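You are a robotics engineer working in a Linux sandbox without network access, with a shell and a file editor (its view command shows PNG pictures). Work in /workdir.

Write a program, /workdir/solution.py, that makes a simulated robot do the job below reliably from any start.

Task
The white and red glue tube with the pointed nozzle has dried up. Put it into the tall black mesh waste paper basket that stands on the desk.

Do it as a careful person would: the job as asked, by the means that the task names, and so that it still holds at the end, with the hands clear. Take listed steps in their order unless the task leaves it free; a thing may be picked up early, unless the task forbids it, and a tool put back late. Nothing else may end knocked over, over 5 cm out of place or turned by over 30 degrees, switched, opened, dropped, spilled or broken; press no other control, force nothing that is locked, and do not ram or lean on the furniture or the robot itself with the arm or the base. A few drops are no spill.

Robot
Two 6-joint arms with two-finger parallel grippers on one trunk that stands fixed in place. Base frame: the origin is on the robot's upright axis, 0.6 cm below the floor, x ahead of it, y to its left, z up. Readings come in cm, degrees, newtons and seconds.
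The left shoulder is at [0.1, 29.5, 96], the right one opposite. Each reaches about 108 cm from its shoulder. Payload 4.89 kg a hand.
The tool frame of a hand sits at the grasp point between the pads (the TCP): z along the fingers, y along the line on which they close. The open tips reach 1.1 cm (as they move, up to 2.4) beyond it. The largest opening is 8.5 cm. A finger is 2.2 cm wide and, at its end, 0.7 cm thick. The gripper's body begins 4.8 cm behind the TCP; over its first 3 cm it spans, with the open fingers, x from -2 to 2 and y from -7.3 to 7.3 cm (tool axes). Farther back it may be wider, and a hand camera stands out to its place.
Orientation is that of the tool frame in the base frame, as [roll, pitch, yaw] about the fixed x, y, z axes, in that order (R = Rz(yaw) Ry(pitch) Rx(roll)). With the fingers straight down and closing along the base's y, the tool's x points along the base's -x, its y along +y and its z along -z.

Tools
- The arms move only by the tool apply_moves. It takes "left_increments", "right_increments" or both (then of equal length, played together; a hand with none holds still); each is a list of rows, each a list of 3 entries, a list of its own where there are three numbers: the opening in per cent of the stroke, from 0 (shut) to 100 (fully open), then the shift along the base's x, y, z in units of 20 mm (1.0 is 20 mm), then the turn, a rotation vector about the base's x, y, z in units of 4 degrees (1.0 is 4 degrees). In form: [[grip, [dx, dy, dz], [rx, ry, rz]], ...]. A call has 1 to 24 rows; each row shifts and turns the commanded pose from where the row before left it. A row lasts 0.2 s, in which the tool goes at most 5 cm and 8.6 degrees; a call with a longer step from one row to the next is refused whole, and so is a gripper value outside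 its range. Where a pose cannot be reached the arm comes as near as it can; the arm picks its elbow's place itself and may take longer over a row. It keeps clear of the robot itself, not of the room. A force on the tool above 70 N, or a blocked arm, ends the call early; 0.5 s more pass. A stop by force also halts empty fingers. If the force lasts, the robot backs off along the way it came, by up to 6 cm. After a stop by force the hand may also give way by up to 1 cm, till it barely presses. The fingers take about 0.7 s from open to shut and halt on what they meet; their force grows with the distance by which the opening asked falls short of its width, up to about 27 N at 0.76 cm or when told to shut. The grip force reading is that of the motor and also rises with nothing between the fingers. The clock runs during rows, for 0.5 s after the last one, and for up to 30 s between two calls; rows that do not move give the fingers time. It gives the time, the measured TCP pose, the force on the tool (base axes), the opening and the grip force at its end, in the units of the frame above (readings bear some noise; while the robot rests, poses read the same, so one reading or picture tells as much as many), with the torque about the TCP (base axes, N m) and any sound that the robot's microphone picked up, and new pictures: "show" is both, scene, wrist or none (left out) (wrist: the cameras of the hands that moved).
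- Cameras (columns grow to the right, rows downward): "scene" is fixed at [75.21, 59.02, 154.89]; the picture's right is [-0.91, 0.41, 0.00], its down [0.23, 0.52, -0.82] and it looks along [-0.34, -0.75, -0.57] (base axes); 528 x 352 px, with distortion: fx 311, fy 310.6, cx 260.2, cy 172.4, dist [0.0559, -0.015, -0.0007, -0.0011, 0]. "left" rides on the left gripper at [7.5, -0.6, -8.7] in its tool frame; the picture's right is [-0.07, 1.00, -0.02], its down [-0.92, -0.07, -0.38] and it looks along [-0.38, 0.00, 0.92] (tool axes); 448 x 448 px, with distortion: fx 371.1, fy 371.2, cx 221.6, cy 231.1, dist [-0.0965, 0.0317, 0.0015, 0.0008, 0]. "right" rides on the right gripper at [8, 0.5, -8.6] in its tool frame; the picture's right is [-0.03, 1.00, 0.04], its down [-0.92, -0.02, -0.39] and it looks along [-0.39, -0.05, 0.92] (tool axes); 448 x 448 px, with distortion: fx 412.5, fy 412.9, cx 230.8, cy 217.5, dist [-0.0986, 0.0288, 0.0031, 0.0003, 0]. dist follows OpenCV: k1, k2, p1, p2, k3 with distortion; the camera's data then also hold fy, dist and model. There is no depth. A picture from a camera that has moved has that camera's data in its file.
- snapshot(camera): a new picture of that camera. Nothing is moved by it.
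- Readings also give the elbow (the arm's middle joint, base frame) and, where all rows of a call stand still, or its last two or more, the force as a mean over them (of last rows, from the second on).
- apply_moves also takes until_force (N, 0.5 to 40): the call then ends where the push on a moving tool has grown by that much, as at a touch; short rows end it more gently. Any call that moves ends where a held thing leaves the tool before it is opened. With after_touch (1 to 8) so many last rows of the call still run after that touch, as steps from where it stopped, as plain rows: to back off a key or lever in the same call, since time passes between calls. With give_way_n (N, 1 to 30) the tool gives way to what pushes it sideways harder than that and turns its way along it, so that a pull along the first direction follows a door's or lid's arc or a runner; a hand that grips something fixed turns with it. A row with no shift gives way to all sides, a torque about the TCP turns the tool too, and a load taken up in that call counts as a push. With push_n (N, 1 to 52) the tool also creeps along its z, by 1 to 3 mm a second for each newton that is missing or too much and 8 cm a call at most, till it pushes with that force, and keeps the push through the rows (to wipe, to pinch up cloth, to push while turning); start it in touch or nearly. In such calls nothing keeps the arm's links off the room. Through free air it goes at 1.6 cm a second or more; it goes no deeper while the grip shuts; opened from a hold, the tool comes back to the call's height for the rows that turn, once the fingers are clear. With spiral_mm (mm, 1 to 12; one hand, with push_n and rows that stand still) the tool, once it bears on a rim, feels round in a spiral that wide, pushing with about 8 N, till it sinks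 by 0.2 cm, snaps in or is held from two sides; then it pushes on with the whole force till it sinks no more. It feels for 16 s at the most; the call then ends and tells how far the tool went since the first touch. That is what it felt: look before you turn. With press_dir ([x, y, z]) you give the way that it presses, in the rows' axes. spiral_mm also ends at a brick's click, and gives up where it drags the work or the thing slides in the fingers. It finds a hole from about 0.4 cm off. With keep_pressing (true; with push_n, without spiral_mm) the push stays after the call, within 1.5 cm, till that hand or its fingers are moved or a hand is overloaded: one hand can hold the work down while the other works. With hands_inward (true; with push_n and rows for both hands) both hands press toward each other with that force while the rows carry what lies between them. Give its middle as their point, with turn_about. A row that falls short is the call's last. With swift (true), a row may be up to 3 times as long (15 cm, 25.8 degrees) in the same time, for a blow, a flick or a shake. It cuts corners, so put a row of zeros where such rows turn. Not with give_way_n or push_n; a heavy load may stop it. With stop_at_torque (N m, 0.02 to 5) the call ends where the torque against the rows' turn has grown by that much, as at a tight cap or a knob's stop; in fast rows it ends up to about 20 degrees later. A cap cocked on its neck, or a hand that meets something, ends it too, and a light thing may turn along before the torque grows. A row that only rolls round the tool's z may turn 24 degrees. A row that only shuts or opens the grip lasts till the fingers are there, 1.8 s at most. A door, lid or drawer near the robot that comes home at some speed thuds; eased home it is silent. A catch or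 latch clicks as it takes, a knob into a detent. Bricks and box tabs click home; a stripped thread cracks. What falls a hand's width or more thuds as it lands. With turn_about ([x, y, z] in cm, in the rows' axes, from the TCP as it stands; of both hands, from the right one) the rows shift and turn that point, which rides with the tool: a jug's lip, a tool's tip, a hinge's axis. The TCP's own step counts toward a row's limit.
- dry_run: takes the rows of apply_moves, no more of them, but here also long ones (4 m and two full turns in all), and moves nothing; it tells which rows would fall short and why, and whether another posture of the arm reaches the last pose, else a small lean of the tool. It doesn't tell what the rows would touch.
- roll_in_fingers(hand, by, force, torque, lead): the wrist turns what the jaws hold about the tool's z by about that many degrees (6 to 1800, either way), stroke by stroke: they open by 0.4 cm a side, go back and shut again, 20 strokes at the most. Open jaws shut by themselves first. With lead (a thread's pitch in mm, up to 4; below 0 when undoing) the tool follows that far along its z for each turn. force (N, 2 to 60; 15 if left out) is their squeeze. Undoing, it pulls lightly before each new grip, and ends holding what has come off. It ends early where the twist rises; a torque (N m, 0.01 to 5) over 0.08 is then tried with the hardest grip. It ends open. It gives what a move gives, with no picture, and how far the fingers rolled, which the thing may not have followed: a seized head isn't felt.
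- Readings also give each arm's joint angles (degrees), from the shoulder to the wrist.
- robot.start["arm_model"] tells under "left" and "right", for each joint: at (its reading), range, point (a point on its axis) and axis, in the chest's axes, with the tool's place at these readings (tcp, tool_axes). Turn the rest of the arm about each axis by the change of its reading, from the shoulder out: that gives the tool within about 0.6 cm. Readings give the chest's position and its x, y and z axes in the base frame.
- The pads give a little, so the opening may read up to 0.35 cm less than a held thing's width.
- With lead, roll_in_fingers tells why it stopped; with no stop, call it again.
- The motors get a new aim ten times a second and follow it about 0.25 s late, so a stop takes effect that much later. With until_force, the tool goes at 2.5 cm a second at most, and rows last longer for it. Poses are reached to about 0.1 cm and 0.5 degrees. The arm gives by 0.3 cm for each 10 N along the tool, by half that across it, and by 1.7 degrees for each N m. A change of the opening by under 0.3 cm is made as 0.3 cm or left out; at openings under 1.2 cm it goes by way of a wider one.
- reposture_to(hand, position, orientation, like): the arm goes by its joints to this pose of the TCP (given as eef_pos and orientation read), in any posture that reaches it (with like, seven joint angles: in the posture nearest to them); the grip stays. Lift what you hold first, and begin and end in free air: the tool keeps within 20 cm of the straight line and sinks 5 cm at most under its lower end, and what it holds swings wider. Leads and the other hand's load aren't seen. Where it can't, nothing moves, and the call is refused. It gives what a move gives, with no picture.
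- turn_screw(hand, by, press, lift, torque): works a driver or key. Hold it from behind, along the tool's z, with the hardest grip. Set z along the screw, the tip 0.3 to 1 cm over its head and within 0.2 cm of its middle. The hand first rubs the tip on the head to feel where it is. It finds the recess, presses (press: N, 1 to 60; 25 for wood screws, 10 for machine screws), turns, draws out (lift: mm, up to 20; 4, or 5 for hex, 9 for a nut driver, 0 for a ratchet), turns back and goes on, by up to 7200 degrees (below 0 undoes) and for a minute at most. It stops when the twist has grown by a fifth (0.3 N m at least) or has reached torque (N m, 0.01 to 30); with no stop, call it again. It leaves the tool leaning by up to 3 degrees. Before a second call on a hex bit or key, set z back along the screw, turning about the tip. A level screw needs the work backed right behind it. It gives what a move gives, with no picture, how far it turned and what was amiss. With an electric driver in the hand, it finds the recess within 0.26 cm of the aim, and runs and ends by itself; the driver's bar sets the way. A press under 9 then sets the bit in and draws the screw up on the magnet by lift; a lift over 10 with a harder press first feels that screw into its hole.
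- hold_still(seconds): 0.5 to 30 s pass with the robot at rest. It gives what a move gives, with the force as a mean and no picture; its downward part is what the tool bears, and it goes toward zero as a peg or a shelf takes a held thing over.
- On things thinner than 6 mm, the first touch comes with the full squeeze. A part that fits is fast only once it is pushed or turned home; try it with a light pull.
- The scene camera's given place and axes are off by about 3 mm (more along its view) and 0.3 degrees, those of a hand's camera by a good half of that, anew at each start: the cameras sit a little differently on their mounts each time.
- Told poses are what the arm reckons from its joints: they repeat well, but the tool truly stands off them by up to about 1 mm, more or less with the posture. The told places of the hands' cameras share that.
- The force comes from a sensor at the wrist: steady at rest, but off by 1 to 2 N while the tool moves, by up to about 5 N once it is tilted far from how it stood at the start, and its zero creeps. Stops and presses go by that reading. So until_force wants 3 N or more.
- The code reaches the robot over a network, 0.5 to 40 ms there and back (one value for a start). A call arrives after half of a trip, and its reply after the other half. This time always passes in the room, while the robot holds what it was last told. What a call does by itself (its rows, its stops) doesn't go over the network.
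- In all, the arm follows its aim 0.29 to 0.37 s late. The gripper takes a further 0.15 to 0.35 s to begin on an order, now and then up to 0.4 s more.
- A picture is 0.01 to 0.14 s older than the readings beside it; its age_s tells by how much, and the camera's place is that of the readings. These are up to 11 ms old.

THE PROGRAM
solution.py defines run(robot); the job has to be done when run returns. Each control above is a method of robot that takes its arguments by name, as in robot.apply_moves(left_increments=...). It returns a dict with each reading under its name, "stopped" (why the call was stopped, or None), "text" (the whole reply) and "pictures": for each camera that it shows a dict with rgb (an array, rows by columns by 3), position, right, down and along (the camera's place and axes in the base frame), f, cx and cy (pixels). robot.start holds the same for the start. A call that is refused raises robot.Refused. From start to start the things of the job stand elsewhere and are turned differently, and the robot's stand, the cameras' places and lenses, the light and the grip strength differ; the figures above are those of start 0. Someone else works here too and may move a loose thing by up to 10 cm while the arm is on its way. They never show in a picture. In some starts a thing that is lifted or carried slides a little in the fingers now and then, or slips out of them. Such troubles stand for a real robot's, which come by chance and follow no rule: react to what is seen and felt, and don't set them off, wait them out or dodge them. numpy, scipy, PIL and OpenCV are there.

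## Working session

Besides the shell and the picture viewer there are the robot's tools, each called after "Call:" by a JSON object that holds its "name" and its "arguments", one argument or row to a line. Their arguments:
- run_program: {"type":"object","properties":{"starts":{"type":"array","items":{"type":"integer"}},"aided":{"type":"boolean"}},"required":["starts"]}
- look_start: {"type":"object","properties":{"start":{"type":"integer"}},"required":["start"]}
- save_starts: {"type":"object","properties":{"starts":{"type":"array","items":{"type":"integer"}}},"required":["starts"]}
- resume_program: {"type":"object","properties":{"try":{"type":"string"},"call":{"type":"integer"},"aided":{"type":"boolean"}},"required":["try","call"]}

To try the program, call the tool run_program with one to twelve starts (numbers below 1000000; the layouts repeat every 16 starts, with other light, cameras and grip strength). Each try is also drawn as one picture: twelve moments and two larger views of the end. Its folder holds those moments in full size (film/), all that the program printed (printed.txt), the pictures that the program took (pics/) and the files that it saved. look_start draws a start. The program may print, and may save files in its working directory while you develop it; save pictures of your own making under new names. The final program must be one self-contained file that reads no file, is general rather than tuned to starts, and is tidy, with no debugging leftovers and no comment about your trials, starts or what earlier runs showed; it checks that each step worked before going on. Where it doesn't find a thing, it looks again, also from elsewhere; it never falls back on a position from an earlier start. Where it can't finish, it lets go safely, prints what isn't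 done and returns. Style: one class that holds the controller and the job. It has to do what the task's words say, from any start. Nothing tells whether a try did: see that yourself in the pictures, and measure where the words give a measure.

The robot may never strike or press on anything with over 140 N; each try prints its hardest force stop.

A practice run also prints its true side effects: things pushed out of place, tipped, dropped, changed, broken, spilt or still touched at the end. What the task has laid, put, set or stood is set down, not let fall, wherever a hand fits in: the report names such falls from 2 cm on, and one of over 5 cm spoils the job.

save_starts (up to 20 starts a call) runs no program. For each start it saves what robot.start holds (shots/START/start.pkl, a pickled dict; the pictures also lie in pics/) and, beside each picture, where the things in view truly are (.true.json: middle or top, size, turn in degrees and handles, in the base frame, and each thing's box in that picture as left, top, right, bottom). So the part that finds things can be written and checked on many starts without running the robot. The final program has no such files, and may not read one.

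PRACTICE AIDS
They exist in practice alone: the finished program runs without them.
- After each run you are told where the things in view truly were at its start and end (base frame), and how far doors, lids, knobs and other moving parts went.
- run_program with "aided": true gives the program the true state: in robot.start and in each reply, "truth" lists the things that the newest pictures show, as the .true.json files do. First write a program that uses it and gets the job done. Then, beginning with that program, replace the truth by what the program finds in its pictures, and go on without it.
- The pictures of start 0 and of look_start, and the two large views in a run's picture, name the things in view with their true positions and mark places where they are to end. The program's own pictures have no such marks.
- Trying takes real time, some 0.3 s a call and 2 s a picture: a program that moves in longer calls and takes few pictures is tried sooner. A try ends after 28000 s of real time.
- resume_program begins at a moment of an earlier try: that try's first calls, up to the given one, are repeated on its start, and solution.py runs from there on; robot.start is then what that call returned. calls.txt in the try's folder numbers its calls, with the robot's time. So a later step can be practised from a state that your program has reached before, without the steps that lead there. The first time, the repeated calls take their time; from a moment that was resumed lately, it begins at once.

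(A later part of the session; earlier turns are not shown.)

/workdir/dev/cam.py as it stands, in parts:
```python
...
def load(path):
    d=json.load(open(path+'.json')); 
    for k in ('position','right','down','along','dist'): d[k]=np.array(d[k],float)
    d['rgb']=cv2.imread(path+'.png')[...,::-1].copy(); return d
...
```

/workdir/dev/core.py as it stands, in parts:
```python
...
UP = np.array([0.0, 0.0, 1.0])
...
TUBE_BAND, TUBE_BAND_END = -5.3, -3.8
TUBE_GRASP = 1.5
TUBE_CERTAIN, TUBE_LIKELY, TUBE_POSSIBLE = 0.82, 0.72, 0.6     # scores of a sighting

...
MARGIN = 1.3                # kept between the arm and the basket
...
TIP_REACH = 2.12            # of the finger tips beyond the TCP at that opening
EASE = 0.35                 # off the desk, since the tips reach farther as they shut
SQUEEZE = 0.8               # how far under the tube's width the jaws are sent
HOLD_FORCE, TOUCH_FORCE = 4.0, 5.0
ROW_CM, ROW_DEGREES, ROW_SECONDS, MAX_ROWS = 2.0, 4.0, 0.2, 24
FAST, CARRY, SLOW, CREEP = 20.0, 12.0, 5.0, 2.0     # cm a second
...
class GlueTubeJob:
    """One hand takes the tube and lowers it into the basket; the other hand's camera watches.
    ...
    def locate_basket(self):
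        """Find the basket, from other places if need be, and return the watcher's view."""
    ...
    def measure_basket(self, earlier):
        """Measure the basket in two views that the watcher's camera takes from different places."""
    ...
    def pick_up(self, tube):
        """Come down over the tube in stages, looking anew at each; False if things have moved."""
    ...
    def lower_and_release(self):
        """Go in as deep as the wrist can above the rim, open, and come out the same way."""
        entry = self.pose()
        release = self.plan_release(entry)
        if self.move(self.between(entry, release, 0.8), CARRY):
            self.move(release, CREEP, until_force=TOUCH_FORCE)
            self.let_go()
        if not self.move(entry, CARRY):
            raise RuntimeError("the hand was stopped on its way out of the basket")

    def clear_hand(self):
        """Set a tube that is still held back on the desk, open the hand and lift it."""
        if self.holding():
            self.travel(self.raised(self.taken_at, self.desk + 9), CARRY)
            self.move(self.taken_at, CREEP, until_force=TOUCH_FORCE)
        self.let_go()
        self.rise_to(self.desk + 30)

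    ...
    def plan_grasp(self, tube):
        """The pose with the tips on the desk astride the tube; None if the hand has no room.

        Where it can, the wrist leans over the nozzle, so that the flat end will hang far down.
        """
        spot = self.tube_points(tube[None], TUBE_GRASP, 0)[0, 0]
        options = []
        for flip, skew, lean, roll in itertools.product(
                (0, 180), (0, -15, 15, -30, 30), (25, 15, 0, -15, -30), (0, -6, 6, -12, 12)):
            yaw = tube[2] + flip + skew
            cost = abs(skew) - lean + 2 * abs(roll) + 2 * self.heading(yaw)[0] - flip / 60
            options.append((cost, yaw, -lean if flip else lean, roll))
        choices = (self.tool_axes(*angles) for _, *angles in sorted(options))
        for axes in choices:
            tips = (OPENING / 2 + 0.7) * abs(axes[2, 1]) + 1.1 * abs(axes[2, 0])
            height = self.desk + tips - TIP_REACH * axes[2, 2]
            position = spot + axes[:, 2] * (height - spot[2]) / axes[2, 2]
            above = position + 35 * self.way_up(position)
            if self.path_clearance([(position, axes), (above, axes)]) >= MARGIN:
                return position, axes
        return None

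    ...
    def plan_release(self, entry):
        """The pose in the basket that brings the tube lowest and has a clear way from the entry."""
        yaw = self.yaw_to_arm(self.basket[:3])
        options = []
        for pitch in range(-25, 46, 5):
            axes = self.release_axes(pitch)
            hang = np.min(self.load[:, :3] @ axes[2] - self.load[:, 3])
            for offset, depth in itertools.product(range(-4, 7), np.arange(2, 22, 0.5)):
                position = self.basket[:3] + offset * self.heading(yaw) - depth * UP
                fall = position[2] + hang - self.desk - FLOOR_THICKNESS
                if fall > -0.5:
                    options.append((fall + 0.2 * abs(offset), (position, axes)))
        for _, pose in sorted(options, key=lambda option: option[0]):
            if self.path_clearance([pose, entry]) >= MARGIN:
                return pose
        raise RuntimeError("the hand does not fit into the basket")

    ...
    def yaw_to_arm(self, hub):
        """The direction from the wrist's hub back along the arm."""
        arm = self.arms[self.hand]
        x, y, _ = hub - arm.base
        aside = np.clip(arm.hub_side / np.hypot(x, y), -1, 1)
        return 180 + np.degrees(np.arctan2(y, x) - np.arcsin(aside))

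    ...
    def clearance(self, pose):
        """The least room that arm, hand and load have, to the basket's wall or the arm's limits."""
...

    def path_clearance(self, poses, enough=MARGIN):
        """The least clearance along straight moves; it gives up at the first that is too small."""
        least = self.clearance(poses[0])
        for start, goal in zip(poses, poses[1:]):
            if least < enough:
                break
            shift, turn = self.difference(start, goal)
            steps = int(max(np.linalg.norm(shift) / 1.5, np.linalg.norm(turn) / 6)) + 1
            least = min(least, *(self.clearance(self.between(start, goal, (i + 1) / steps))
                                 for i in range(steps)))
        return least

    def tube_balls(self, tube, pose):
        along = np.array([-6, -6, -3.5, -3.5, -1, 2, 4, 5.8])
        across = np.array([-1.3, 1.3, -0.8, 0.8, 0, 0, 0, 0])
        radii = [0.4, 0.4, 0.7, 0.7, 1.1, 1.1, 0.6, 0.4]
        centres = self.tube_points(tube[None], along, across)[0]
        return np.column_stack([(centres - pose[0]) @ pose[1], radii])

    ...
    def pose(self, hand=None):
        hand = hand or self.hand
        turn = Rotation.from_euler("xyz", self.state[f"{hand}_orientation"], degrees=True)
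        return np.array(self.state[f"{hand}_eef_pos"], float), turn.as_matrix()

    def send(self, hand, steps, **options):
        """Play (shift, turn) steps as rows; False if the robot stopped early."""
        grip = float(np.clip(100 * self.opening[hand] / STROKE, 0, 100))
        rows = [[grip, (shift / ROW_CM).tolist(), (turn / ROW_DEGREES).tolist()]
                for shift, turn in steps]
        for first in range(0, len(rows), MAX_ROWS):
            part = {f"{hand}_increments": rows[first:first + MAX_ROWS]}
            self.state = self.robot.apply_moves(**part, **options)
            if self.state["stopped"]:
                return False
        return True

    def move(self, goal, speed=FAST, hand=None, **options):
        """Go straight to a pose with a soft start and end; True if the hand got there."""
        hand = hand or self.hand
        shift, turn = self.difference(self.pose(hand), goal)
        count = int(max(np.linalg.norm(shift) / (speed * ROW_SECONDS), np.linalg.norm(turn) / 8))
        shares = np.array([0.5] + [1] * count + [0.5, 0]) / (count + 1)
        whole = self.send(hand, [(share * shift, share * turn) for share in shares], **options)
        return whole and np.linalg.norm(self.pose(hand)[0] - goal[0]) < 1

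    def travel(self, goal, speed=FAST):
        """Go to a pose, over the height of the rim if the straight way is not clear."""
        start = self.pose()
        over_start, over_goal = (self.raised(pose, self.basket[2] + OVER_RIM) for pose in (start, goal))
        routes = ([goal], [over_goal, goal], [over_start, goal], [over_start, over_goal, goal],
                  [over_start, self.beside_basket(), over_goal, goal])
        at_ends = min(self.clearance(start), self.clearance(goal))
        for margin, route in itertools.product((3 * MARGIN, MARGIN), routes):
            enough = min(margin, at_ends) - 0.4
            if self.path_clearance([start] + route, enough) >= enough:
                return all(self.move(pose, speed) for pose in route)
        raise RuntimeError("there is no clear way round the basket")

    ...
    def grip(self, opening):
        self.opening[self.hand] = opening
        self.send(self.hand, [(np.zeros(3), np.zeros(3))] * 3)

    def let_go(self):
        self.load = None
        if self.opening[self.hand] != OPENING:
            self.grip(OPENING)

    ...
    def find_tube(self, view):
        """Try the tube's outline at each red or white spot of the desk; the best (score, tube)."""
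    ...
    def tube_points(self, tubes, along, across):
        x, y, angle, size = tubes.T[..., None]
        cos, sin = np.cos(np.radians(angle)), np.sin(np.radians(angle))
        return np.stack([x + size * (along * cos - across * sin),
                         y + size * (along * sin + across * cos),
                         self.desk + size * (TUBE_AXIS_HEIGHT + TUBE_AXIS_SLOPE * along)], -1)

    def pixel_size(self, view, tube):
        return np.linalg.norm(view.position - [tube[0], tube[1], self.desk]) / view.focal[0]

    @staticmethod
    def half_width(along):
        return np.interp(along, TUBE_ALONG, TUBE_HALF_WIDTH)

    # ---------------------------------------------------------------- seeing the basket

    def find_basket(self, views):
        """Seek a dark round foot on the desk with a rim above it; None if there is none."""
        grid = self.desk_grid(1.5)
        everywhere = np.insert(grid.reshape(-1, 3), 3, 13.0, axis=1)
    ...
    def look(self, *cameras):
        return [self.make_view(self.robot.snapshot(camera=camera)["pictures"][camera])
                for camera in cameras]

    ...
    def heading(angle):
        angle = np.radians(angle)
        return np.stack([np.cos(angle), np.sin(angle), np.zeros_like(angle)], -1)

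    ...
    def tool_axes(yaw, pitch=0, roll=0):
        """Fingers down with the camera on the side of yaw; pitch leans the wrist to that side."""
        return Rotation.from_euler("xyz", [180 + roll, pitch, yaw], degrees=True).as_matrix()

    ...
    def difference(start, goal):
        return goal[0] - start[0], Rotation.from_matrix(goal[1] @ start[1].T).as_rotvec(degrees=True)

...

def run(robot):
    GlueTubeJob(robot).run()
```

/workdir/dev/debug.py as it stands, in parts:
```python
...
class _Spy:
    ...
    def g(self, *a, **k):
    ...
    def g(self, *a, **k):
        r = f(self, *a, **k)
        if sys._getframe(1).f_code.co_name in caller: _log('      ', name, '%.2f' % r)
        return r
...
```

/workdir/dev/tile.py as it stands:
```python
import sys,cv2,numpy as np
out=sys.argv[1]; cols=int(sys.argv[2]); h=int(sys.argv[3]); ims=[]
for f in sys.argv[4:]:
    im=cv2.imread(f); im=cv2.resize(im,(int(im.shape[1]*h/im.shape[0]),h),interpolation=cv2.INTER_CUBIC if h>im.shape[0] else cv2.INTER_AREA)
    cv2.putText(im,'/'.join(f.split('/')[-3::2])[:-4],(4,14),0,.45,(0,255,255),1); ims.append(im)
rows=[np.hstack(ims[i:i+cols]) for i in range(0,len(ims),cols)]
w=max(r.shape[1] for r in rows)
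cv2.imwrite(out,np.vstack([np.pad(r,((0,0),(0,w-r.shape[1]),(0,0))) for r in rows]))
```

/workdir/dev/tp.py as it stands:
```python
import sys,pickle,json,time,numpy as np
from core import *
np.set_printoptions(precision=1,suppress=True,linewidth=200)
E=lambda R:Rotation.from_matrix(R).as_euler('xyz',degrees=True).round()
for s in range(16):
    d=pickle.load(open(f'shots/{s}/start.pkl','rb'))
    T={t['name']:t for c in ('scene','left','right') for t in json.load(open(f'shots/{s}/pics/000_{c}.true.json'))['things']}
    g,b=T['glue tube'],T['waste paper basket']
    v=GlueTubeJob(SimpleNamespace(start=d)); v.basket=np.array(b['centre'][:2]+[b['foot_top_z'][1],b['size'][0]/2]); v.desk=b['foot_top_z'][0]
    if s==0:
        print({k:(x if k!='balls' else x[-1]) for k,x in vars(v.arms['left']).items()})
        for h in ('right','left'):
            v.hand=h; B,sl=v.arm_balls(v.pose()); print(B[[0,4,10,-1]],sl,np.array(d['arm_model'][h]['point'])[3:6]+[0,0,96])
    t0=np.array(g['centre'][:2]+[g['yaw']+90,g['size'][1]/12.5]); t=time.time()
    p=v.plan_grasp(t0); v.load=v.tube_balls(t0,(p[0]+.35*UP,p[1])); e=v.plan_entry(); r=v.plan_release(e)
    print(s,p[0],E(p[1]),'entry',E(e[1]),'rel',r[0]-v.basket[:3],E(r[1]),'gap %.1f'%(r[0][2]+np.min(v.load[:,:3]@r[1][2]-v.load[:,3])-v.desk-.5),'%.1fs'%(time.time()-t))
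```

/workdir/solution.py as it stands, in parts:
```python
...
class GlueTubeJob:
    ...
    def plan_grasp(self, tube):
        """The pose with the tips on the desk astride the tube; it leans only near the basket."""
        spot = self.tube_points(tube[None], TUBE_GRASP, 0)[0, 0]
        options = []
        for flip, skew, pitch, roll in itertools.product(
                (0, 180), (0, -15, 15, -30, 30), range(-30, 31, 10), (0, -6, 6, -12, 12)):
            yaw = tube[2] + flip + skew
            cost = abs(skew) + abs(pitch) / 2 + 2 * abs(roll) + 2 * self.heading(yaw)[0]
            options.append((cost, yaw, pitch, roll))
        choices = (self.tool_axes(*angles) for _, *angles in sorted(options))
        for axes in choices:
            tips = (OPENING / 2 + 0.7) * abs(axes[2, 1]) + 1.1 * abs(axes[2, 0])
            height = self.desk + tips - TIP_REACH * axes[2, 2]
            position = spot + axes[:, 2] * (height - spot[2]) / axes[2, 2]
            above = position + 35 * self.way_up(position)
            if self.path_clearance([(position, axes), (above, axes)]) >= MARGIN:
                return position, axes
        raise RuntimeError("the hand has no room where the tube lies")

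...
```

```bash
cd /workdir && python - <<'E'
s=open('dev/core.py').read()
def rep(a,b):
    global s
    assert s.count(a)==1,(s.count(a),a)
    s=s.replace(a,b)
def between(a,b,new):
    global s
    i=s.index(a); j=s.index(b,i); s=s[:i]+new+s[j:]
between("    @staticmethod\n    def difference","\n\ndef run(robot)",'''    def coordinates(self, pose):
        """Position, yaw, pitch and roll, with the yaw counted within the range of the wrist."""
        position, axes = pose
        roll, pitch, yaw = Rotation.from_matrix(axes).as_euler("xyz", degrees=True)
        lowest = self.yaw_to_arm(position - self.arms[self.hand].hub_back * axes[:, 2]) - 180
        return np.r_[position, lowest + (yaw - lowest) % 360, pitch, roll % 360 - 180]

    def between(self, start, goal, shares):
        first, last = self.coordinates(start), self.coordinates(goal)
        return [(row[:3], self.tool_axes(*row[3:])) for row in first + np.outer(shares, last - first)]

    def count_steps(self, start, goal, length, angle):
        change = abs(self.coordinates(goal) - self.coordinates(start))
        return int(max(np.linalg.norm(change[:3]) / length, change[3:].sum() / angle)) + 1
''')
between("    def path_clearance","    def tube_balls",'''    def way_is_clear(self, poses, margin=MARGIN):
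        for start, goal in zip(poses, poses[1:]):
            if self.clearance(start) < margin:
                return False
            shares = np.linspace(0, 1, self.count_steps(start, goal, 1.5, 6) + 1)[1:]
            if any(self.clearance(pose) < margin for pose in self.between(start, goal, shares)):
                return False
        return True

''')
rep("self.path_clearance([(position, axes), (above, axes)]) >= MARGIN","self.way_is_clear([(position, axes), (above, axes)])")
rep("self.path_clearance([pose, entry]) >= MARGIN","self.way_is_clear([pose, entry])")
rep('''            enough = min(margin, at_ends) - 0.4
            if self.path_clearance([start] + route, enough) >= enough:
''','''            if self.way_is_clear([start] + route, min(margin, at_ends) - 0.4):
''')
between("        shift, turn = self.difference(self.pose(hand), goal)","        return whole and",'''        start = self.pose(hand)
        count = self.count_steps(start, goal, speed * ROW_SECONDS, 8)
        poses = self.between(start, goal, np.clip(np.arange(-0.5, count + 2) / count, 0, 1))
        steps = [(after[0] - before[0], Rotation.from_matrix(after[1] @ before[1].T))
                 for before, after in zip(poses, poses[1:])]
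        whole = self.send(hand, steps, **options)
''')
rep("(turn / ROW_DEGREES).tolist()]\n                for shift, turn in steps]","\n                 (turn.as_rotvec(degrees=True) / ROW_DEGREES).tolist()] for shift, turn in steps]")
s=s.replace(".tolist(), \n",".tolist(),\n")
rep("[(np.zeros(3), np.zeros(3))] * 3","[(np.zeros(3), Rotation.identity())] * 3")
rep("        if self.move(self.between(entry, release, 0.8), CARRY):","        nearly, = self.between(entry, release, [0.8])\n        if self.move(nearly, CARRY):")
open('dev/core.py','w').write(s)
E
python dev/tp.py | tail -3
cat > dev/griptest.py <<'E'

def run(robot):
    global TUBE_GRASP, EASE, SQUEEZE
    spy = _Spy(robot); j = GlueTubeJob(spy)
    j.measure_basket(j.locate_basket()); j.let_go()
    def rel():
        j.look('left'); g = spy.T['g']; p, R = j.pose()
        return '%s t%s %.2f/%d' % (((np.array(g['centre']) - p) @ R)[::2], g.get('tilt'), j.state['left_finger_gap'], j.state['left_finger_force'])
    for lean, TUBE_GRASP, EASE, SQUEEZE in ((25, 1.5, .35, .8), (25, 2.3, .2, .8), (25, 2.3, .2, 1.1), (10, 2.3, .2, .8), (0, 2.3, .2, .8)):
        def plan(tube):
            flip = 0 if abs((tube[2] - 170 + 180) % 360 - 180) < 45 else 180
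            axes = j.tool_axes(tube[2] + flip, -lean if flip else lean)
            spot = j.tube_points(tube[None], TUBE_GRASP, 0)[0, 0]
            height = j.desk + 1.1 * abs(axes[2, 0]) - TIP_REACH * axes[2, 2]
            return spot + axes[:, 2] * (height - spot[2]) / axes[2, 2], axes
        j.plan_grasp = plan
        j.look('left'); g = spy.T['g']
        if not j.pick_up(j.find_tube(*j.look('left'))[1]): j.clear_hand(); continue
        out = [rel()]
        p, R = j.pose(); p = p + 4 * UP
        s = 1 if j.load[0, 0] > 0 else -1
        R2 = R @ Rotation.from_euler('y', -s * (lean + 20), degrees=True).as_matrix()
        for k in range(2):
            j.move((p + [0, 5, 3], R2), CARRY); j.move((p, R), CARRY); out.append(rel())
        print(lean, TUBE_GRASP, EASE, SQUEEZE, *out, sep=' | ')
        j.clear_hand()
E
cat dev/core.py dev/debug.py dev/griptest.py > solution.py
```

```text
13 [41.4 24.6 77.8] [180. -25.  87.] entry [180.   0. -61.] rel [ -3.8   3.3 -19. ] [173.  19. -62.] gap 0.2 0.1s
14 [39.7 25.4 78.4] [ 180.   25. -175.] entry [180.  10. 134.] rel [ -0.7   0.7 -18.5] [180. -20. 134.] gap 1.9 0.1s
15 [51.9  0.  77.8] [180. -25. 175.] entry [-177.   -9.  -65.] rel [ -3.5   3.5 -19. ] [173.  19. -66.] gap 2.5 0.1s
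```

Call:
{"name": "run_program", "arguments": {
  "starts": [126,106],
  "aided": true
}}

```text
start 126: the program ran to its end; ended at 55 s after 48 calls; force stops 4, the hardest at 95 N; side effects: none; picture: runs/013_start126/film.png
truly, at the start (base frame, cm): glue tube middle [41.6, 28.2, 76.8], turned 97.0 degrees; waste paper basket middle [50.8, -24.0, 90.6], turned -178.0 degrees
truly, at the end (base frame, cm): glue tube middle [41.8, 28.0, 76.8], turned 98.0 degrees; waste paper basket middle [50.8, -24.0, 90.6], turned -178.0 degrees; boom lamp plug middle [69.1, 34.1, 81.5], turned 87.0 degrees; red test button middle [72.1, 17.7, 77.9], slid to -0.0 (shut 0.0, open 0.2); glass dipping dish middle [88.5, 22.9, 77.6], turned 87.0 degrees; boom lamp cord middle [78.2, 36.6, 76.9]; white charger middle [69.9, 43.6, 81.5], turned 87.0 degrees; battery tester middle [76.4, 14.4, 77.3], turned 83.0 degrees; board holder jaw middle [93.0, 14.0, 79.0], slid to -0.0 (shut 0.0, open 2.6); round board holder middle [93.6, 13.9, 78.0], turned 87.0 degrees; needle cap middle [104.2, 12.6, 87.7], turned 87.0 degrees; heat plate plug middle [70.0, 53.1, 81.5], turned 87.0 degrees; heat plate cord middle [83.9, 49.2, 76.8]; blue opening pick middle [102.5, 23.1, 76.1], turned 127.0 degrees; needle bottle middle [104.2, 12.6, 81.4], turned 87.0 degrees; heat plate middle [108.1, 38.1, 80.2], turned 87.0 degrees
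truly, parts that move: red test button slides from 0 (shut) to 2 (open) mm: -0 at the start, -0 to -0 on the way, -0 at the end; board holder jaw slides from 0 (shut) to 26 (open) mm: -0 at the start, -0 to -0 on the way, -0 at the end
25 | 1.5 | 0.35 | 0.8 | [-1.   2.7] t7 2.28/14 | [-0.99  2.67] t7 2.28/14 | [-1.03  2.67] t7 2.28/14
EVENT 44.1 [78.62, 27.01, 94.11] stopped in row 13 (left hand): the force on the tool passed its limit at 82 N (the readings are from after the {'stops so far': '1, the hardest at 82 N', 'stopped in row 13 (left hand)': 'the force on the tool passed its limit at 82 N (the readings are from after the stop); the commanded pose is now the measured one'}
FAILED pick_up 44.1
EVENT 46.1 [78.6, 27.06, 105.97]  {'stops so far': '1, the hardest at 82 N'}
EVENT 47.9 [78.86, 26.85, 106.0] stopped in row 3 (left hand): the force on the tool passed its limit at 95 N (the readings are from after the  {'stops so far': '2, the hardest at 95 N', 'stopped in row 3 (left hand)': 'the force on the tool passed its limit at 95 N (the readings are from after the stop); the commanded pose is now the measured one'}
FAILED pick_up 47.9
EVENT 49.4 [78.8, 26.93, 105.87]  {'stops so far': '2, the hardest at 95 N'}
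EVENT 51.0 [79.01, 26.63, 105.67] stopped in row 3 (left hand): the force on the tool passed its limit at 80 N (the readings are from after the  {'stops so far': '3, the hardest at 95 N', 'stopped in row 3 (left hand)': 'the force on the tool passed its limit at 80 N (the readings are from after the stop); the commanded pose is now the measured one'}
FAILED pick_up 51.0
EVENT 52.3 [78.92, 26.73, 105.91]  {'stops so far': '3, the hardest at 95 N'}
EVENT 53.6 [79.6, 26.5, 105.05] stopped in row 3 (left hand): the force on the tool passed its limit at 82 N (the readings are from after the  {'stops so far': '4, the hardest at 95 N', 'stopped in row 3 (left hand)': 'the force on the tool passed its limit at 82 N (the readings are from after the stop); the commanded pose is now the measured one'}
FAILED pick_up 53.6
EVENT 54.9 [79.45, 26.44, 105.73]  {'stops so far': '4, the hardest at 95 N'}

start 106: the program ran to its end; ended at 169 s after 128 calls; force stops 0; side effects: none; picture: runs/013_start106/film.png
truly, at the start (base frame, cm): glue tube middle [42.6, 11.7, 76.6], turned 2.0 degrees; waste paper basket middle [54.2, -14.7, 90.1], turned -99.0 degrees
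truly, at the end (base frame, cm): glue tube middle [42.7, 11.3, 76.6], turned 0.0 degrees; waste paper basket middle [54.2, -14.7, 90.1], turned -99.0 degrees; pink braided ring middle [72.4, 12.1, 76.1]
truly, parts that move: pad minus key slides from 0 (shut) to 2 (open) mm: -0 at the start, -0 to -0 on the way, -0 at the end
25 | 1.5 | 0.35 | 0.8 | [0.96 2.56] t7 2.27/21 | [0.86 2.89] t6 2.24/19 | [0.76 3.27] t7 2.16/17
25 | 2.3 | 0.2 | 0.8 | [1.65 2.84] t7 2.19/22 | [1.74 2.86] t7 2.19/22 | [1.71 2.9 ] t7 2.19/23
25 | 2.3 | 0.2 | 1.1 | [1.81 2.91] t7 2.16/31 | [1.7  3.36] t4 2.08/28 | [1.57 3.71] t2 1.97/24
10 | 2.3 | 0.2 | 0.8 | [2.16 2.18] t7 2.24/22 | [2.19 2.31] t11 2.19/21 | [2.31 2.26] t17 2.19/20
0 | 2.3 | 0.2 | 0.8 | [2.3 1.6] t7 2.19/23 | [2.26 1.68] t9 2.19/22 | [2.3 1.7] t9 2.19/22
```

```bash
cd /workdir && grep find_tube runs/013_start126/log.txt; python - <<'E'
s=open('dev/core.py').read()
def rep(a,b):
    global s
    assert s.count(a)==1,(s.count(a),a)
    s=s.replace(a,b)
rep("TUBE_GRASP = 1.5\n","TUBE_GRASP = 1.8\n")
rep("EASE = 0.35 ","EASE = 0.25 ")
rep('''None if the hand has no room.

        Where it can, the wrist leans over the nozzle, so that the flat end will hang far down.
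        """
''','''None if the hand has no room."""
''')
rep('''        for flip, skew, lean, roll in itertools.product(
                (0, 180), (0, -15, 15, -30, 30), (25, 15, 0, -15, -30), (0, -6, 6, -12, 12)):
            yaw = tube[2] + flip + skew
            cost = abs(skew) - lean + 2 * abs(roll) + 2 * self.heading(yaw)[0] - flip / 60
            options.append((cost, yaw, -lean if flip else lean, roll))
''','''        for flip, skew, pitch, roll in itertools.product(
                (0, 180), (0, -15, 15, -30, 30), range(-30, 31, 10), (0, -6, 6, -12, 12)):
            yaw = tube[2] + flip + skew
            cost = abs(skew) + abs(pitch) + 2 * abs(roll) + 2 * self.heading(yaw)[0]
            options.append((cost, yaw, pitch, roll))
''')
open('dev/core.py','w').write(s)
E
cat > dev/easetest.py <<'E'

def _lower(self):
    entry = self.pose()
    release = self.plan_release(entry)
    nearly, = self.between(entry, release, [0.8])
    self.move(nearly, CARRY)
    self.move(release, CREEP, until_force=TOUCH_FORCE)
    def rel():
        self.look('right'); g = self.robot.T['g']
        return 'z%.1f t%s %.2f/%.1f' % (g['centre'][2] - self.desk, g.get('tilt'), self.state['left_finger_gap'], self.state['left_finger_force'])
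    shut = self.opening['left']; gap = self.state['left_finger_gap']; print('%.2f' % shut, rel())
    for d in (-.1, 0, .05, .1, .15, .2, .25):
        self.grip(gap + d); a = rel(); self.grip(gap + d); print(d, a, '|', rel())
        if self.state['left_finger_force'] < .4: break
        self.grip(shut)
    self.let_go()
    self.move(entry, CARRY)
GlueTubeJob.lower_and_release = _lower
E
cat dev/core.py dev/debug.py dev/easetest.py > solution.py
```

```text
find_tube -> (0.89 [ 41.81  27.81 186.9    1.05])  0.2s
find_tube -> (0.38 [ 88.06  27.36 185.2    0.98])  0.2s
find_tube -> (0.00 [ 92.45  27.07 349.5    0.89])  0.2s
find_tube -> (0 [ 91.65  27.05 349.7    0.76])  0.2s
find_tube -> (0.00 [ 90.79  27.33 350.1    1.02])  0.2s
```

Call:
{"name": "run_program", "arguments": {
  "starts": [128,131,132],
  "aided": true
}}

```text
start 128: the program ran to its end; ended at 56 s after 33 calls; force stops 0; side effects: none; picture: runs/014_start128/film.png
truly, at the start (base frame, cm): glue tube middle [52.8, 14.1, 77.3], turned -143.0 degrees; waste paper basket middle [49.9, -14.2, 92.0], turned -31.0 degrees
truly, at the end (base frame, cm): glue tube middle [48.0, -14.8, 77.8], turned -102.0 degrees; waste paper basket middle [49.8, -14.2, 92.0], turned -31.0 degrees
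truly, parts that move: red test button slides from 0 (shut) to 2 (open) mm: -0 at the start, -0 to -0 on the way, -0 at the end; pad minus key slides from 0 (shut) to 2 (open) mm: -0 at the start, -0 to -0 on the way, -0 at the end; pad star key slides from 0 (shut) to 2 (open) mm: -0 at the start, -0 to -0 on the way, -0 at the end; pad plus key slides from 0 (shut) to 2 (open) mm: -0 at the start, -0 to -0 on the way, -0 at the end; pad 9 key slides from 0 (shut) to 2 (open) mm: -0 at the start, -0 to -0 on the way, -0 at the end; pad slash key slides from 0 (shut) to 2 (open) mm: -0 at the start, -0 to -0 on the way, -0 at the end; pad 6 key slides from 0 (shut) to 2 (open) mm: -0 at the start, -0 to -0 on the way, -0 at the end; pad 8 key slides from 0 (shut) to 2 (open) mm: -0 at the start, -0 to -0 on the way, -0 at the end
tube [ 52.23  13.8  307.7    1.02]
release ([ 46.53 -11.47  89.55] R[-171.   23.  -19.]) gap 5.9
1.37 z10.1 t31 2.16/39.6
-0.1 z0.4 t173 2.08/0.1 | z0.4 t173 2.08/0.0
tube [ 48.2  -14.52 167.8    1.01]
Done: the glue tube lies in the waste paper basket.

start 131: the program ran to its end; ended at 52 s after 33 calls; force stops 0; side effects: none; picture: runs/014_start131/film.png
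truly, at the start (base frame, cm): glue tube middle [58.2, 16.4, 77.2], turned 145.0 degrees; waste paper basket middle [51.8, -19.7, 91.5], turned -27.0 degrees
truly, at the end (base frame, cm): glue tube middle [49.3, -21.1, 77.6], turned -131.0 degrees; waste paper basket middle [51.8, -19.7, 91.5], turned -27.0 degrees
truly, parts that move: red test button slides from 0 (shut) to 2 (open) mm: -0 at the start, -0 to -0 on the way, -0 at the end; pad minus key slides from 0 (shut) to 2 (open) mm: -0 at the start, -0 to -0 on the way, -0 at the end; pad star key slides from 0 (shut) to 2 (open) mm: -0 at the start, -0 to -0 on the way, -0 at the end; pad plus key slides from 0 (shut) to 2 (open) mm: -0 at the start, -0 to -0 on the way, -0 at the end; pad 9 key slides from 0 (shut) to 2 (open) mm: -0 at the start, -0 to -0 on the way, -0 at the end; pad slash key slides from 0 (shut) to 2 (open) mm: -0 at the start, -0 to -0 on the way, -0 at the end; pad 6 key slides from 0 (shut) to 2 (open) mm: -0 at the start, -0 to -0 on the way, -0 at the end; pad 8 key slides from 0 (shut) to 2 (open) mm: -0 at the start, -0 to -0 on the way, -0 at the end
tube [ 57.89  16.08 235.1    0.99]
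release ([ 51.26 -18.83  87.99] R[180. -20. 137.]) gap 5.7
1.35 z9.0 t29 1.89/34.5
-0.1 z0.9 t173 1.85/0.4 | z0.9 t173 1.85/0.1
tube [ 49.42 -21.13 140.1    0.99]
Done: the glue tube lies in the waste paper basket.

start 132: the program ran to its end; ended at 64 s after 44 calls; force stops 0; side effects: none; picture: runs/014_start132/film.png
truly, at the start (base frame, cm): glue tube middle [51.8, 24.2, 76.1], turned 34.0 degrees; waste paper basket middle [56.5, -10.6, 90.7], turned 177.0 degrees
truly, at the end (base frame, cm): glue tube middle [55.9, -10.3, 76.5], turned 58.0 degrees; waste paper basket middle [56.5, -10.6, 90.7], turned 177.0 degrees; pink braided ring middle [71.5, 10.9, 75.6]
truly, parts that move: red test button slides from 0 (shut) to 2 (open) mm: -0 at the start, -0 to -0 on the way, -0 at the end; Pause key slides from 0 (shut) to 2 (open) mm: -0 at the start, -0 to -0 on the way, -0 at the end; pad minus key slides from 0 (shut) to 2 (open) mm: -0 at the start, -0 to -0 on the way, -0 at the end; pad star key slides from 0 (shut) to 2 (open) mm: -0 at the start, -0 to -0 on the way, -0 at the end; Scr key slides from 0 (shut) to 2 (open) mm: -0 at the start, -0 to -0 on the way, -0 at the end; pad slash key slides from 0 (shut) to 2 (open) mm: -0 at the start, -0 to -0 on the way, -0 at the end; Num key slides from 0 (shut) to 2 (open) mm: -0 at the start, -0 to -0 on the way, -0 at the end; Prt key slides from 0 (shut) to 2 (open) mm: -0 at the start, -0 to -0 on the way, -0 at the end
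tube [ 51.46  24.27 123.8    1.01]
FAILED pick_up 17.2
tube [ 51.51  24.39 123.6    1.01]
release ([ 55.82 -10.07  87.5 ] R[180. -20. 144.]) gap 6.5
1.50 z10.0 t27 2.08/25.5
-0.1 z1.3 t7 2.00/0.1 | z1.3 t7 2.00/0.0
tube [ 55.75 -10.31 148.6    1.01]
Done: the glue tube lies in the waste paper basket.
```

```bash
cd /workdir && cut -c1-140 runs/014_start132/log.txt | grep -v "basket_m" | sed -n '4,50p'; sed -i 's/(-.1, 0, .05, .1, .15, .2, .25)/(-.45, -.35, -.28, -.22, -.16, -.1)/' dev/easetest.py; cat dev/core.py dev/debug.py dev/easetest.py > solution.py; python dev/tile.py dev/m0.png 3 448 $(ls runs/014_start132/pics/*_left.png | sed -n '4,6p')
```

```text
measure_basket -> None ([ 56.59 -10.7  106.    13.14] 75.15) 0.5s
      snap left [('g', [51.8, 24.2, 76.1], 124.0, 7), ('w', [56.5, -10.6], [75.3, 106.1], 13.15)]
find_tube -> (0.96 [ 51.46  24.27 123.8    1.01])  0.2s
locate_tube -> [ 51.46  24.27 123.8    1.01]  0.2s
    mv l 6.5 [41.75, 22.52, 127.61] [-180.0, 0.0, -180.0] F [0.1, 0.1, -0.4] g 4.72 0.1  
plan_grasp -> ([50.45 25.77 77.27] R[180.  -0. 124.])  0.0s
plan_grasp -> ([50.45 25.77 77.27] R[180.  -0. 124.])  0.0s
    mv l 9.6 [50.39, 25.82, 91.31] [-180.0, 0.1, 123.6] F [0.3, 0.0, 0.1] g 4.72 0.0  
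      snap right [('g', [51.8, 24.2, 76.1], 124.0, 7), ('w', [56.5, -10.6], [75.3, 106.1], 13.15)]
      snap left [('g', [51.8, 24.2, 76.1], 124.0, 7), ('w', [56.5, -10.6], [75.3, 106.1], 13.15)]
       tube_match 1.00
follow_tube -> [ 51.56  24.33 123.4    1.01]  0.0s
plan_grasp -> ([50.56 25.84 77.27] R[180.   0. 123.])  0.0s
    mv l 11.8 [50.56, 25.83, 80.75] [-180.0, 0.1, 123.6] F [0.2, -0.3, 0.5] g 4.72 0.2  
      snap right [('g', [51.8, 24.2, 76.1], 124.0, 7), ('w', [56.5, -10.6], [75.3, 106.1], 13.15)]
      snap left [('g', [51.8, 24.2, 76.1], 124.0, 7), ('w', [56.5, -10.6], [75.3, 106.1], 13.15)]
       tube_match 0.99
follow_tube -> [ 51.58  24.33 123.2    1.01]  0.0s
plan_grasp -> ([50.58 25.85 77.27] R[180.   0. 123.])  0.0s
    mv l 13.2 [50.58, 25.81, 80.58] [-179.8, -0.3, 123.1] F [-0.2, -0.1, 0.0] g 4.72 0.0  
    mv l 15.9 [50.57, 25.82, 77.45] [-180.0, 0.1, 123.1] F [0.1, -0.8, 0.6] g 4.72 0.0 TOUCH 
    mv l 17.2 [50.58, 25.83, 77.66] [-180.0, 0.1, 123.1] F [0.1, -0.5, 0.0] g 4.72 0.0  
      snap left [('g', [51.8, 24.2, 76.1], 124.0, 7), ('w', [56.5, -10.6], [75.3, 106.1], 13.15)]
       tube_match 0.63
find_tube -> (0.00 [ 50.35  27.13 103.5    1.04])  0.0s
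follow_tube -> None  0.1s
pick_up -> False  0.2s
    mv l 20.8 [50.59, 25.91, 105.22] [-180.0, 0.1, 123.1] F [0.0, 0.0, -0.3] g 4.72 0.0  
      snap left [('g', [51.8, 24.2, 76.1], 124.0, 7), ('w', [56.5, -10.6], [75.3, 106.1], 13.15)]
find_tube -> (0.95 [ 51.51  24.39 123.6    1.01])  0.2s
locate_tube -> [ 51.51  24.39 123.6    1.01]  0.2s
plan_grasp -> ([50.51 25.9  77.27] R[180.   0. 124.])  0.0s
plan_grasp -> ([50.51 25.9  77.27] R[180.   0. 124.])  0.0s
    mv l 22.9 [50.55, 25.84, 91.18] [179.8, -0.3, 123.6] F [0.2, -0.1, 0.0] g 4.72 0.1  
      snap right [('g', [51.8, 24.2, 76.1], 124.0, 7), ('w', [56.5, -10.6], [75.3, 106.1], 13.15)]
      snap left [('g', [51.8, 24.2, 76.1], 124.0, 7), ('w', [56.5, -10.6], [75.3, 106.1], 13.15)]
       tube_match 1.00
follow_tube -> [ 51.53  24.33 123.2    1.01]  0.0s
plan_grasp -> ([50.54 25.85 77.27] R[180.   0. 123.])  0.0s
    mv l 25.1 [50.57, 25.84, 80.81] [-179.9, 0.3, 123.6] F [0.0, 0.2, 0.0] g 4.72 0.2  
      snap right [('g', [51.8, 24.2, 76.1], 124.0, 7), ('w', [56.5, -10.6], [75.3, 106.1], 13.15)]
      snap left [('g', [51.8, 24.2, 76.1], 124.0, 7), ('w', [56.5, -10.6], [75.3, 106.1], 13.15)]
       tube_match 0.99
follow_tube -> [ 51.57  24.33 122.8    1.01]  0.0s
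plan_grasp -> ([50.59 25.86 77.27] R[180.   0. 123.])  0.0s
    mv l 26.5 [50.57, 25.83, 80.63] [179.9, -0.2, 122.7] F [-0.5, 0.0, 0.1] g 4.72 0.0  
    mv l 29.2 [50.59, 25.82, 77.45] [180.0, -0.2, 122.7] F [0.2, -0.2, 1.3] g 4.72 0.1 TOUCH 
```

View /workdir/dev/m0.png

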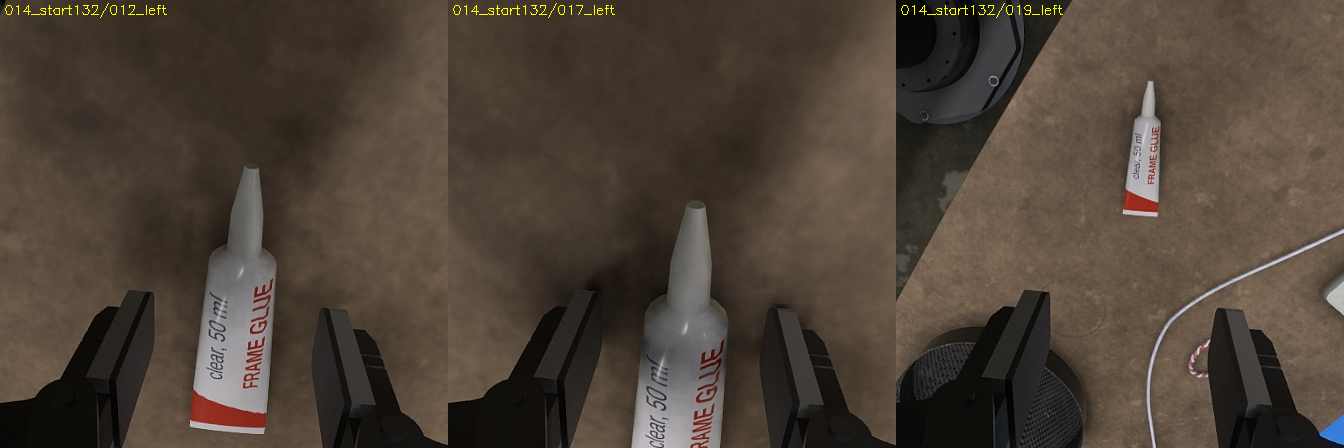

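Call:
{"name": "run_program", "arguments": {
  "starts": [128,136],
  "aided": true
}}

```text
start 128: the program ran to its end; ended at 70 s after 48 calls; force stops 0; side effects: none; picture: runs/015_start128/film.png
truly, at the start (base frame, cm): glue tube middle [52.8, 14.1, 77.3], turned -143.0 degrees; waste paper basket middle [49.9, -14.2, 92.0], turned -31.0 degrees
truly, at the end (base frame, cm): glue tube middle [48.1, -15.0, 77.8], turned -101.0 degrees; waste paper basket middle [49.8, -14.2, 92.0], turned -31.0 degrees
truly, parts that move: red test button slides from 0 (shut) to 2 (open) mm: -0 at the start, -0 to -0 on the way, -0 at the end; pad minus key slides from 0 (shut) to 2 (open) mm: -0 at the start, -0 to -0 on the way, -0 at the end; pad star key slides from 0 (shut) to 2 (open) mm: -0 at the start, -0 to -0 on the way, -0 at the end; pad plus key slides from 0 (shut) to 2 (open) mm: -0 at the start, -0 to -0 on the way, -0 at the end; pad 9 key slides from 0 (shut) to 2 (open) mm: -0 at the start, -0 to -0 on the way, -0 at the end; pad slash key slides from 0 (shut) to 2 (open) mm: -0 at the start, -0 to -0 on the way, -0 at the end; pad 6 key slides from 0 (shut) to 2 (open) mm: -0 at the start, -0 to -0 on the way, -0 at the end; pad 8 key slides from 0 (shut) to 2 (open) mm: -0 at the start, -0 to -0 on the way, -0 at the end
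tube [ 52.23  13.8  307.7    1.02]
release ([ 46.53 -11.42  89.55] R[-171.   23.  -19.]) gap 5.9
1.39 z10.1 t31 2.16/39.3
-0.45 z10.1 t31 2.20/24.2 | z10.1 t31 2.20/24.5
-0.35 z10.1 t31 2.20/21.2 | z10.1 t31 2.20/21.5
-0.28 z10.1 t31 2.24/16.8 | z10.1 t31 2.24/16.6
-0.22 z0.4 t173 1.92/0.1 | z0.4 t173 1.92/0.0
tube [ 48.23 -14.81 168.7    1.01]
Done: the glue tube lies in the waste paper basket.

start 136: the program ran to its end; ended at 73 s after 52 calls; force stops 0; side effects: none; picture: runs/015_start136/film.png
truly, at the start (base frame, cm): glue tube middle [53.0, 15.9, 77.4], turned -123.0 degrees; waste paper basket middle [54.4, -11.0, 91.8], turned 8.0 degrees
truly, at the end (base frame, cm): glue tube middle [52.3, -10.8, 77.8], turned 19.0 degrees; waste paper basket middle [54.4, -10.9, 91.8], turned 8.0 degrees; pink braided ring middle [63.8, 14.9, 77.0]; lamp boom middle [98.8, 4.0, 125.5], turned to 0.0 degrees (shut 0.0, open 100.0)
truly, parts that move: red test button slides from 0 (shut) to 2 (open) mm: -0 at the start, -0 to -0 on the way, -0 at the end; pad minus key slides from 0 (shut) to 2 (open) mm: -0 at the start, -0 to -0 on the way, -0 at the end; pad star key slides from 0 (shut) to 2 (open) mm: -0 at the start, -0 to -0 on the way, -0 at the end; pad plus key slides from 0 (shut) to 2 (open) mm: -0 at the start, -0 to -0 on the way, -0 at the end; pad 9 key slides from 0 (shut) to 2 (open) mm: -0 at the start, -0 to -0 on the way, -0 at the end; pad slash key slides from 0 (shut) to 2 (open) mm: -0 at the start, -0 to -0 on the way, -0 at the end; pad 6 key slides from 0 (shut) to 2 (open) mm: -0 at the start, -0 to -0 on the way, -0 at the end; pad 8 key slides from 0 (shut) to 2 (open) mm: -0 at the start,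 -0 to -0 on the way, -0 at the end
tube [ 52.9   15.59 327.3    0.97]
release ([50.29 -8.08 88.59] R[171.  23. -59.]) gap 5.5
1.32 z9.4 t31 1.99/39.2
-0.45 z9.4 t32 2.04/26.5 | z9.4 t32 2.04/27.0
-0.35 z9.4 t32 2.04/21.4 | z9.4 t32 2.04/22.2
-0.28 z9.4 t32 2.08/18.1 | z9.4 t32 2.08/17.5
-0.22 z9.4 t32 2.12/14.8 | z9.4 t32 2.12/14.8
-0.16 z0.8 t7 1.81/0.1 | z0.8 t7 1.81/0.1
tube [ 52.42 -10.94 109.2    0.95]
Done: the glue tube lies in the waste paper basket.
```

```bash
cd /workdir && for r in 015_start128 015_start136; do grep -A200 "plan_entry" runs/$r/log.txt | grep snap | sed -E 's/ +snap //' | cut -c1-90 | uniq; echo; done; ls runs/015_start128/film; python dev/tile.py dev/m0.png 3 500 $(ls runs/015_start128/pics/*_right.png | tail -3 | head -1) $(ls runs/015_start136/pics/*_right.png | tail -3 | head -1) $(ls runs/014_start132/pics/*_right.png | tail -3 | head -1)
```

```text
right [('g', [49.9, -14.2, 117.3], 158.0, 7), ('w', [49.9, -14.2], [76.6, 107.4], 12.95)]
right [('g', [47.2, -11.4, 87.5], 157.0, 31), ('w', [49.9, -14.2], [76.6, 107.4], 12.95)]
right [('g', [48.1, -15.0, 77.8], -11.0, 173), ('w', [49.8, -14.2], [76.6, 107.4], 12.95)]
left [('g', [48.1, -15.0, 77.8], -11.0, 173), ('w', [49.8, -14.2], [76.6, 107.4], 12.95)]

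right [('g', [54.5, -11.4, 116.4], 123.0, 7), ('w', [54.4, -11.0], [76.7, 107.0], 12.75)]
right [('g', [50.4, -8.7, 86.4], 124.0, 31), ('w', [54.4, -11.0], [76.7, 107.0], 12.75)]
right [('g', [50.4, -8.7, 86.4], 124.0, 32), ('w', [54.4, -11.0], [76.7, 107.0], 12.75)]
right [('g', [52.3, -10.8, 77.8], 109.0, 7), ('w', [54.4, -10.9], [76.7, 107.0], 12.75)]
left [('g', [52.3, -10.8, 77.8], 109.0, 7), ('w', [54.4, -10.9], [76.7, 107.0], 12.75)]

00_0s.png
01_7s.png
02_12s.png
03_18s.png
04_23s.png
05_32s.png
06_45s.png
07_51s.png
08_56s.png
09_62s.png
10_69s.png
11_70s.png
```

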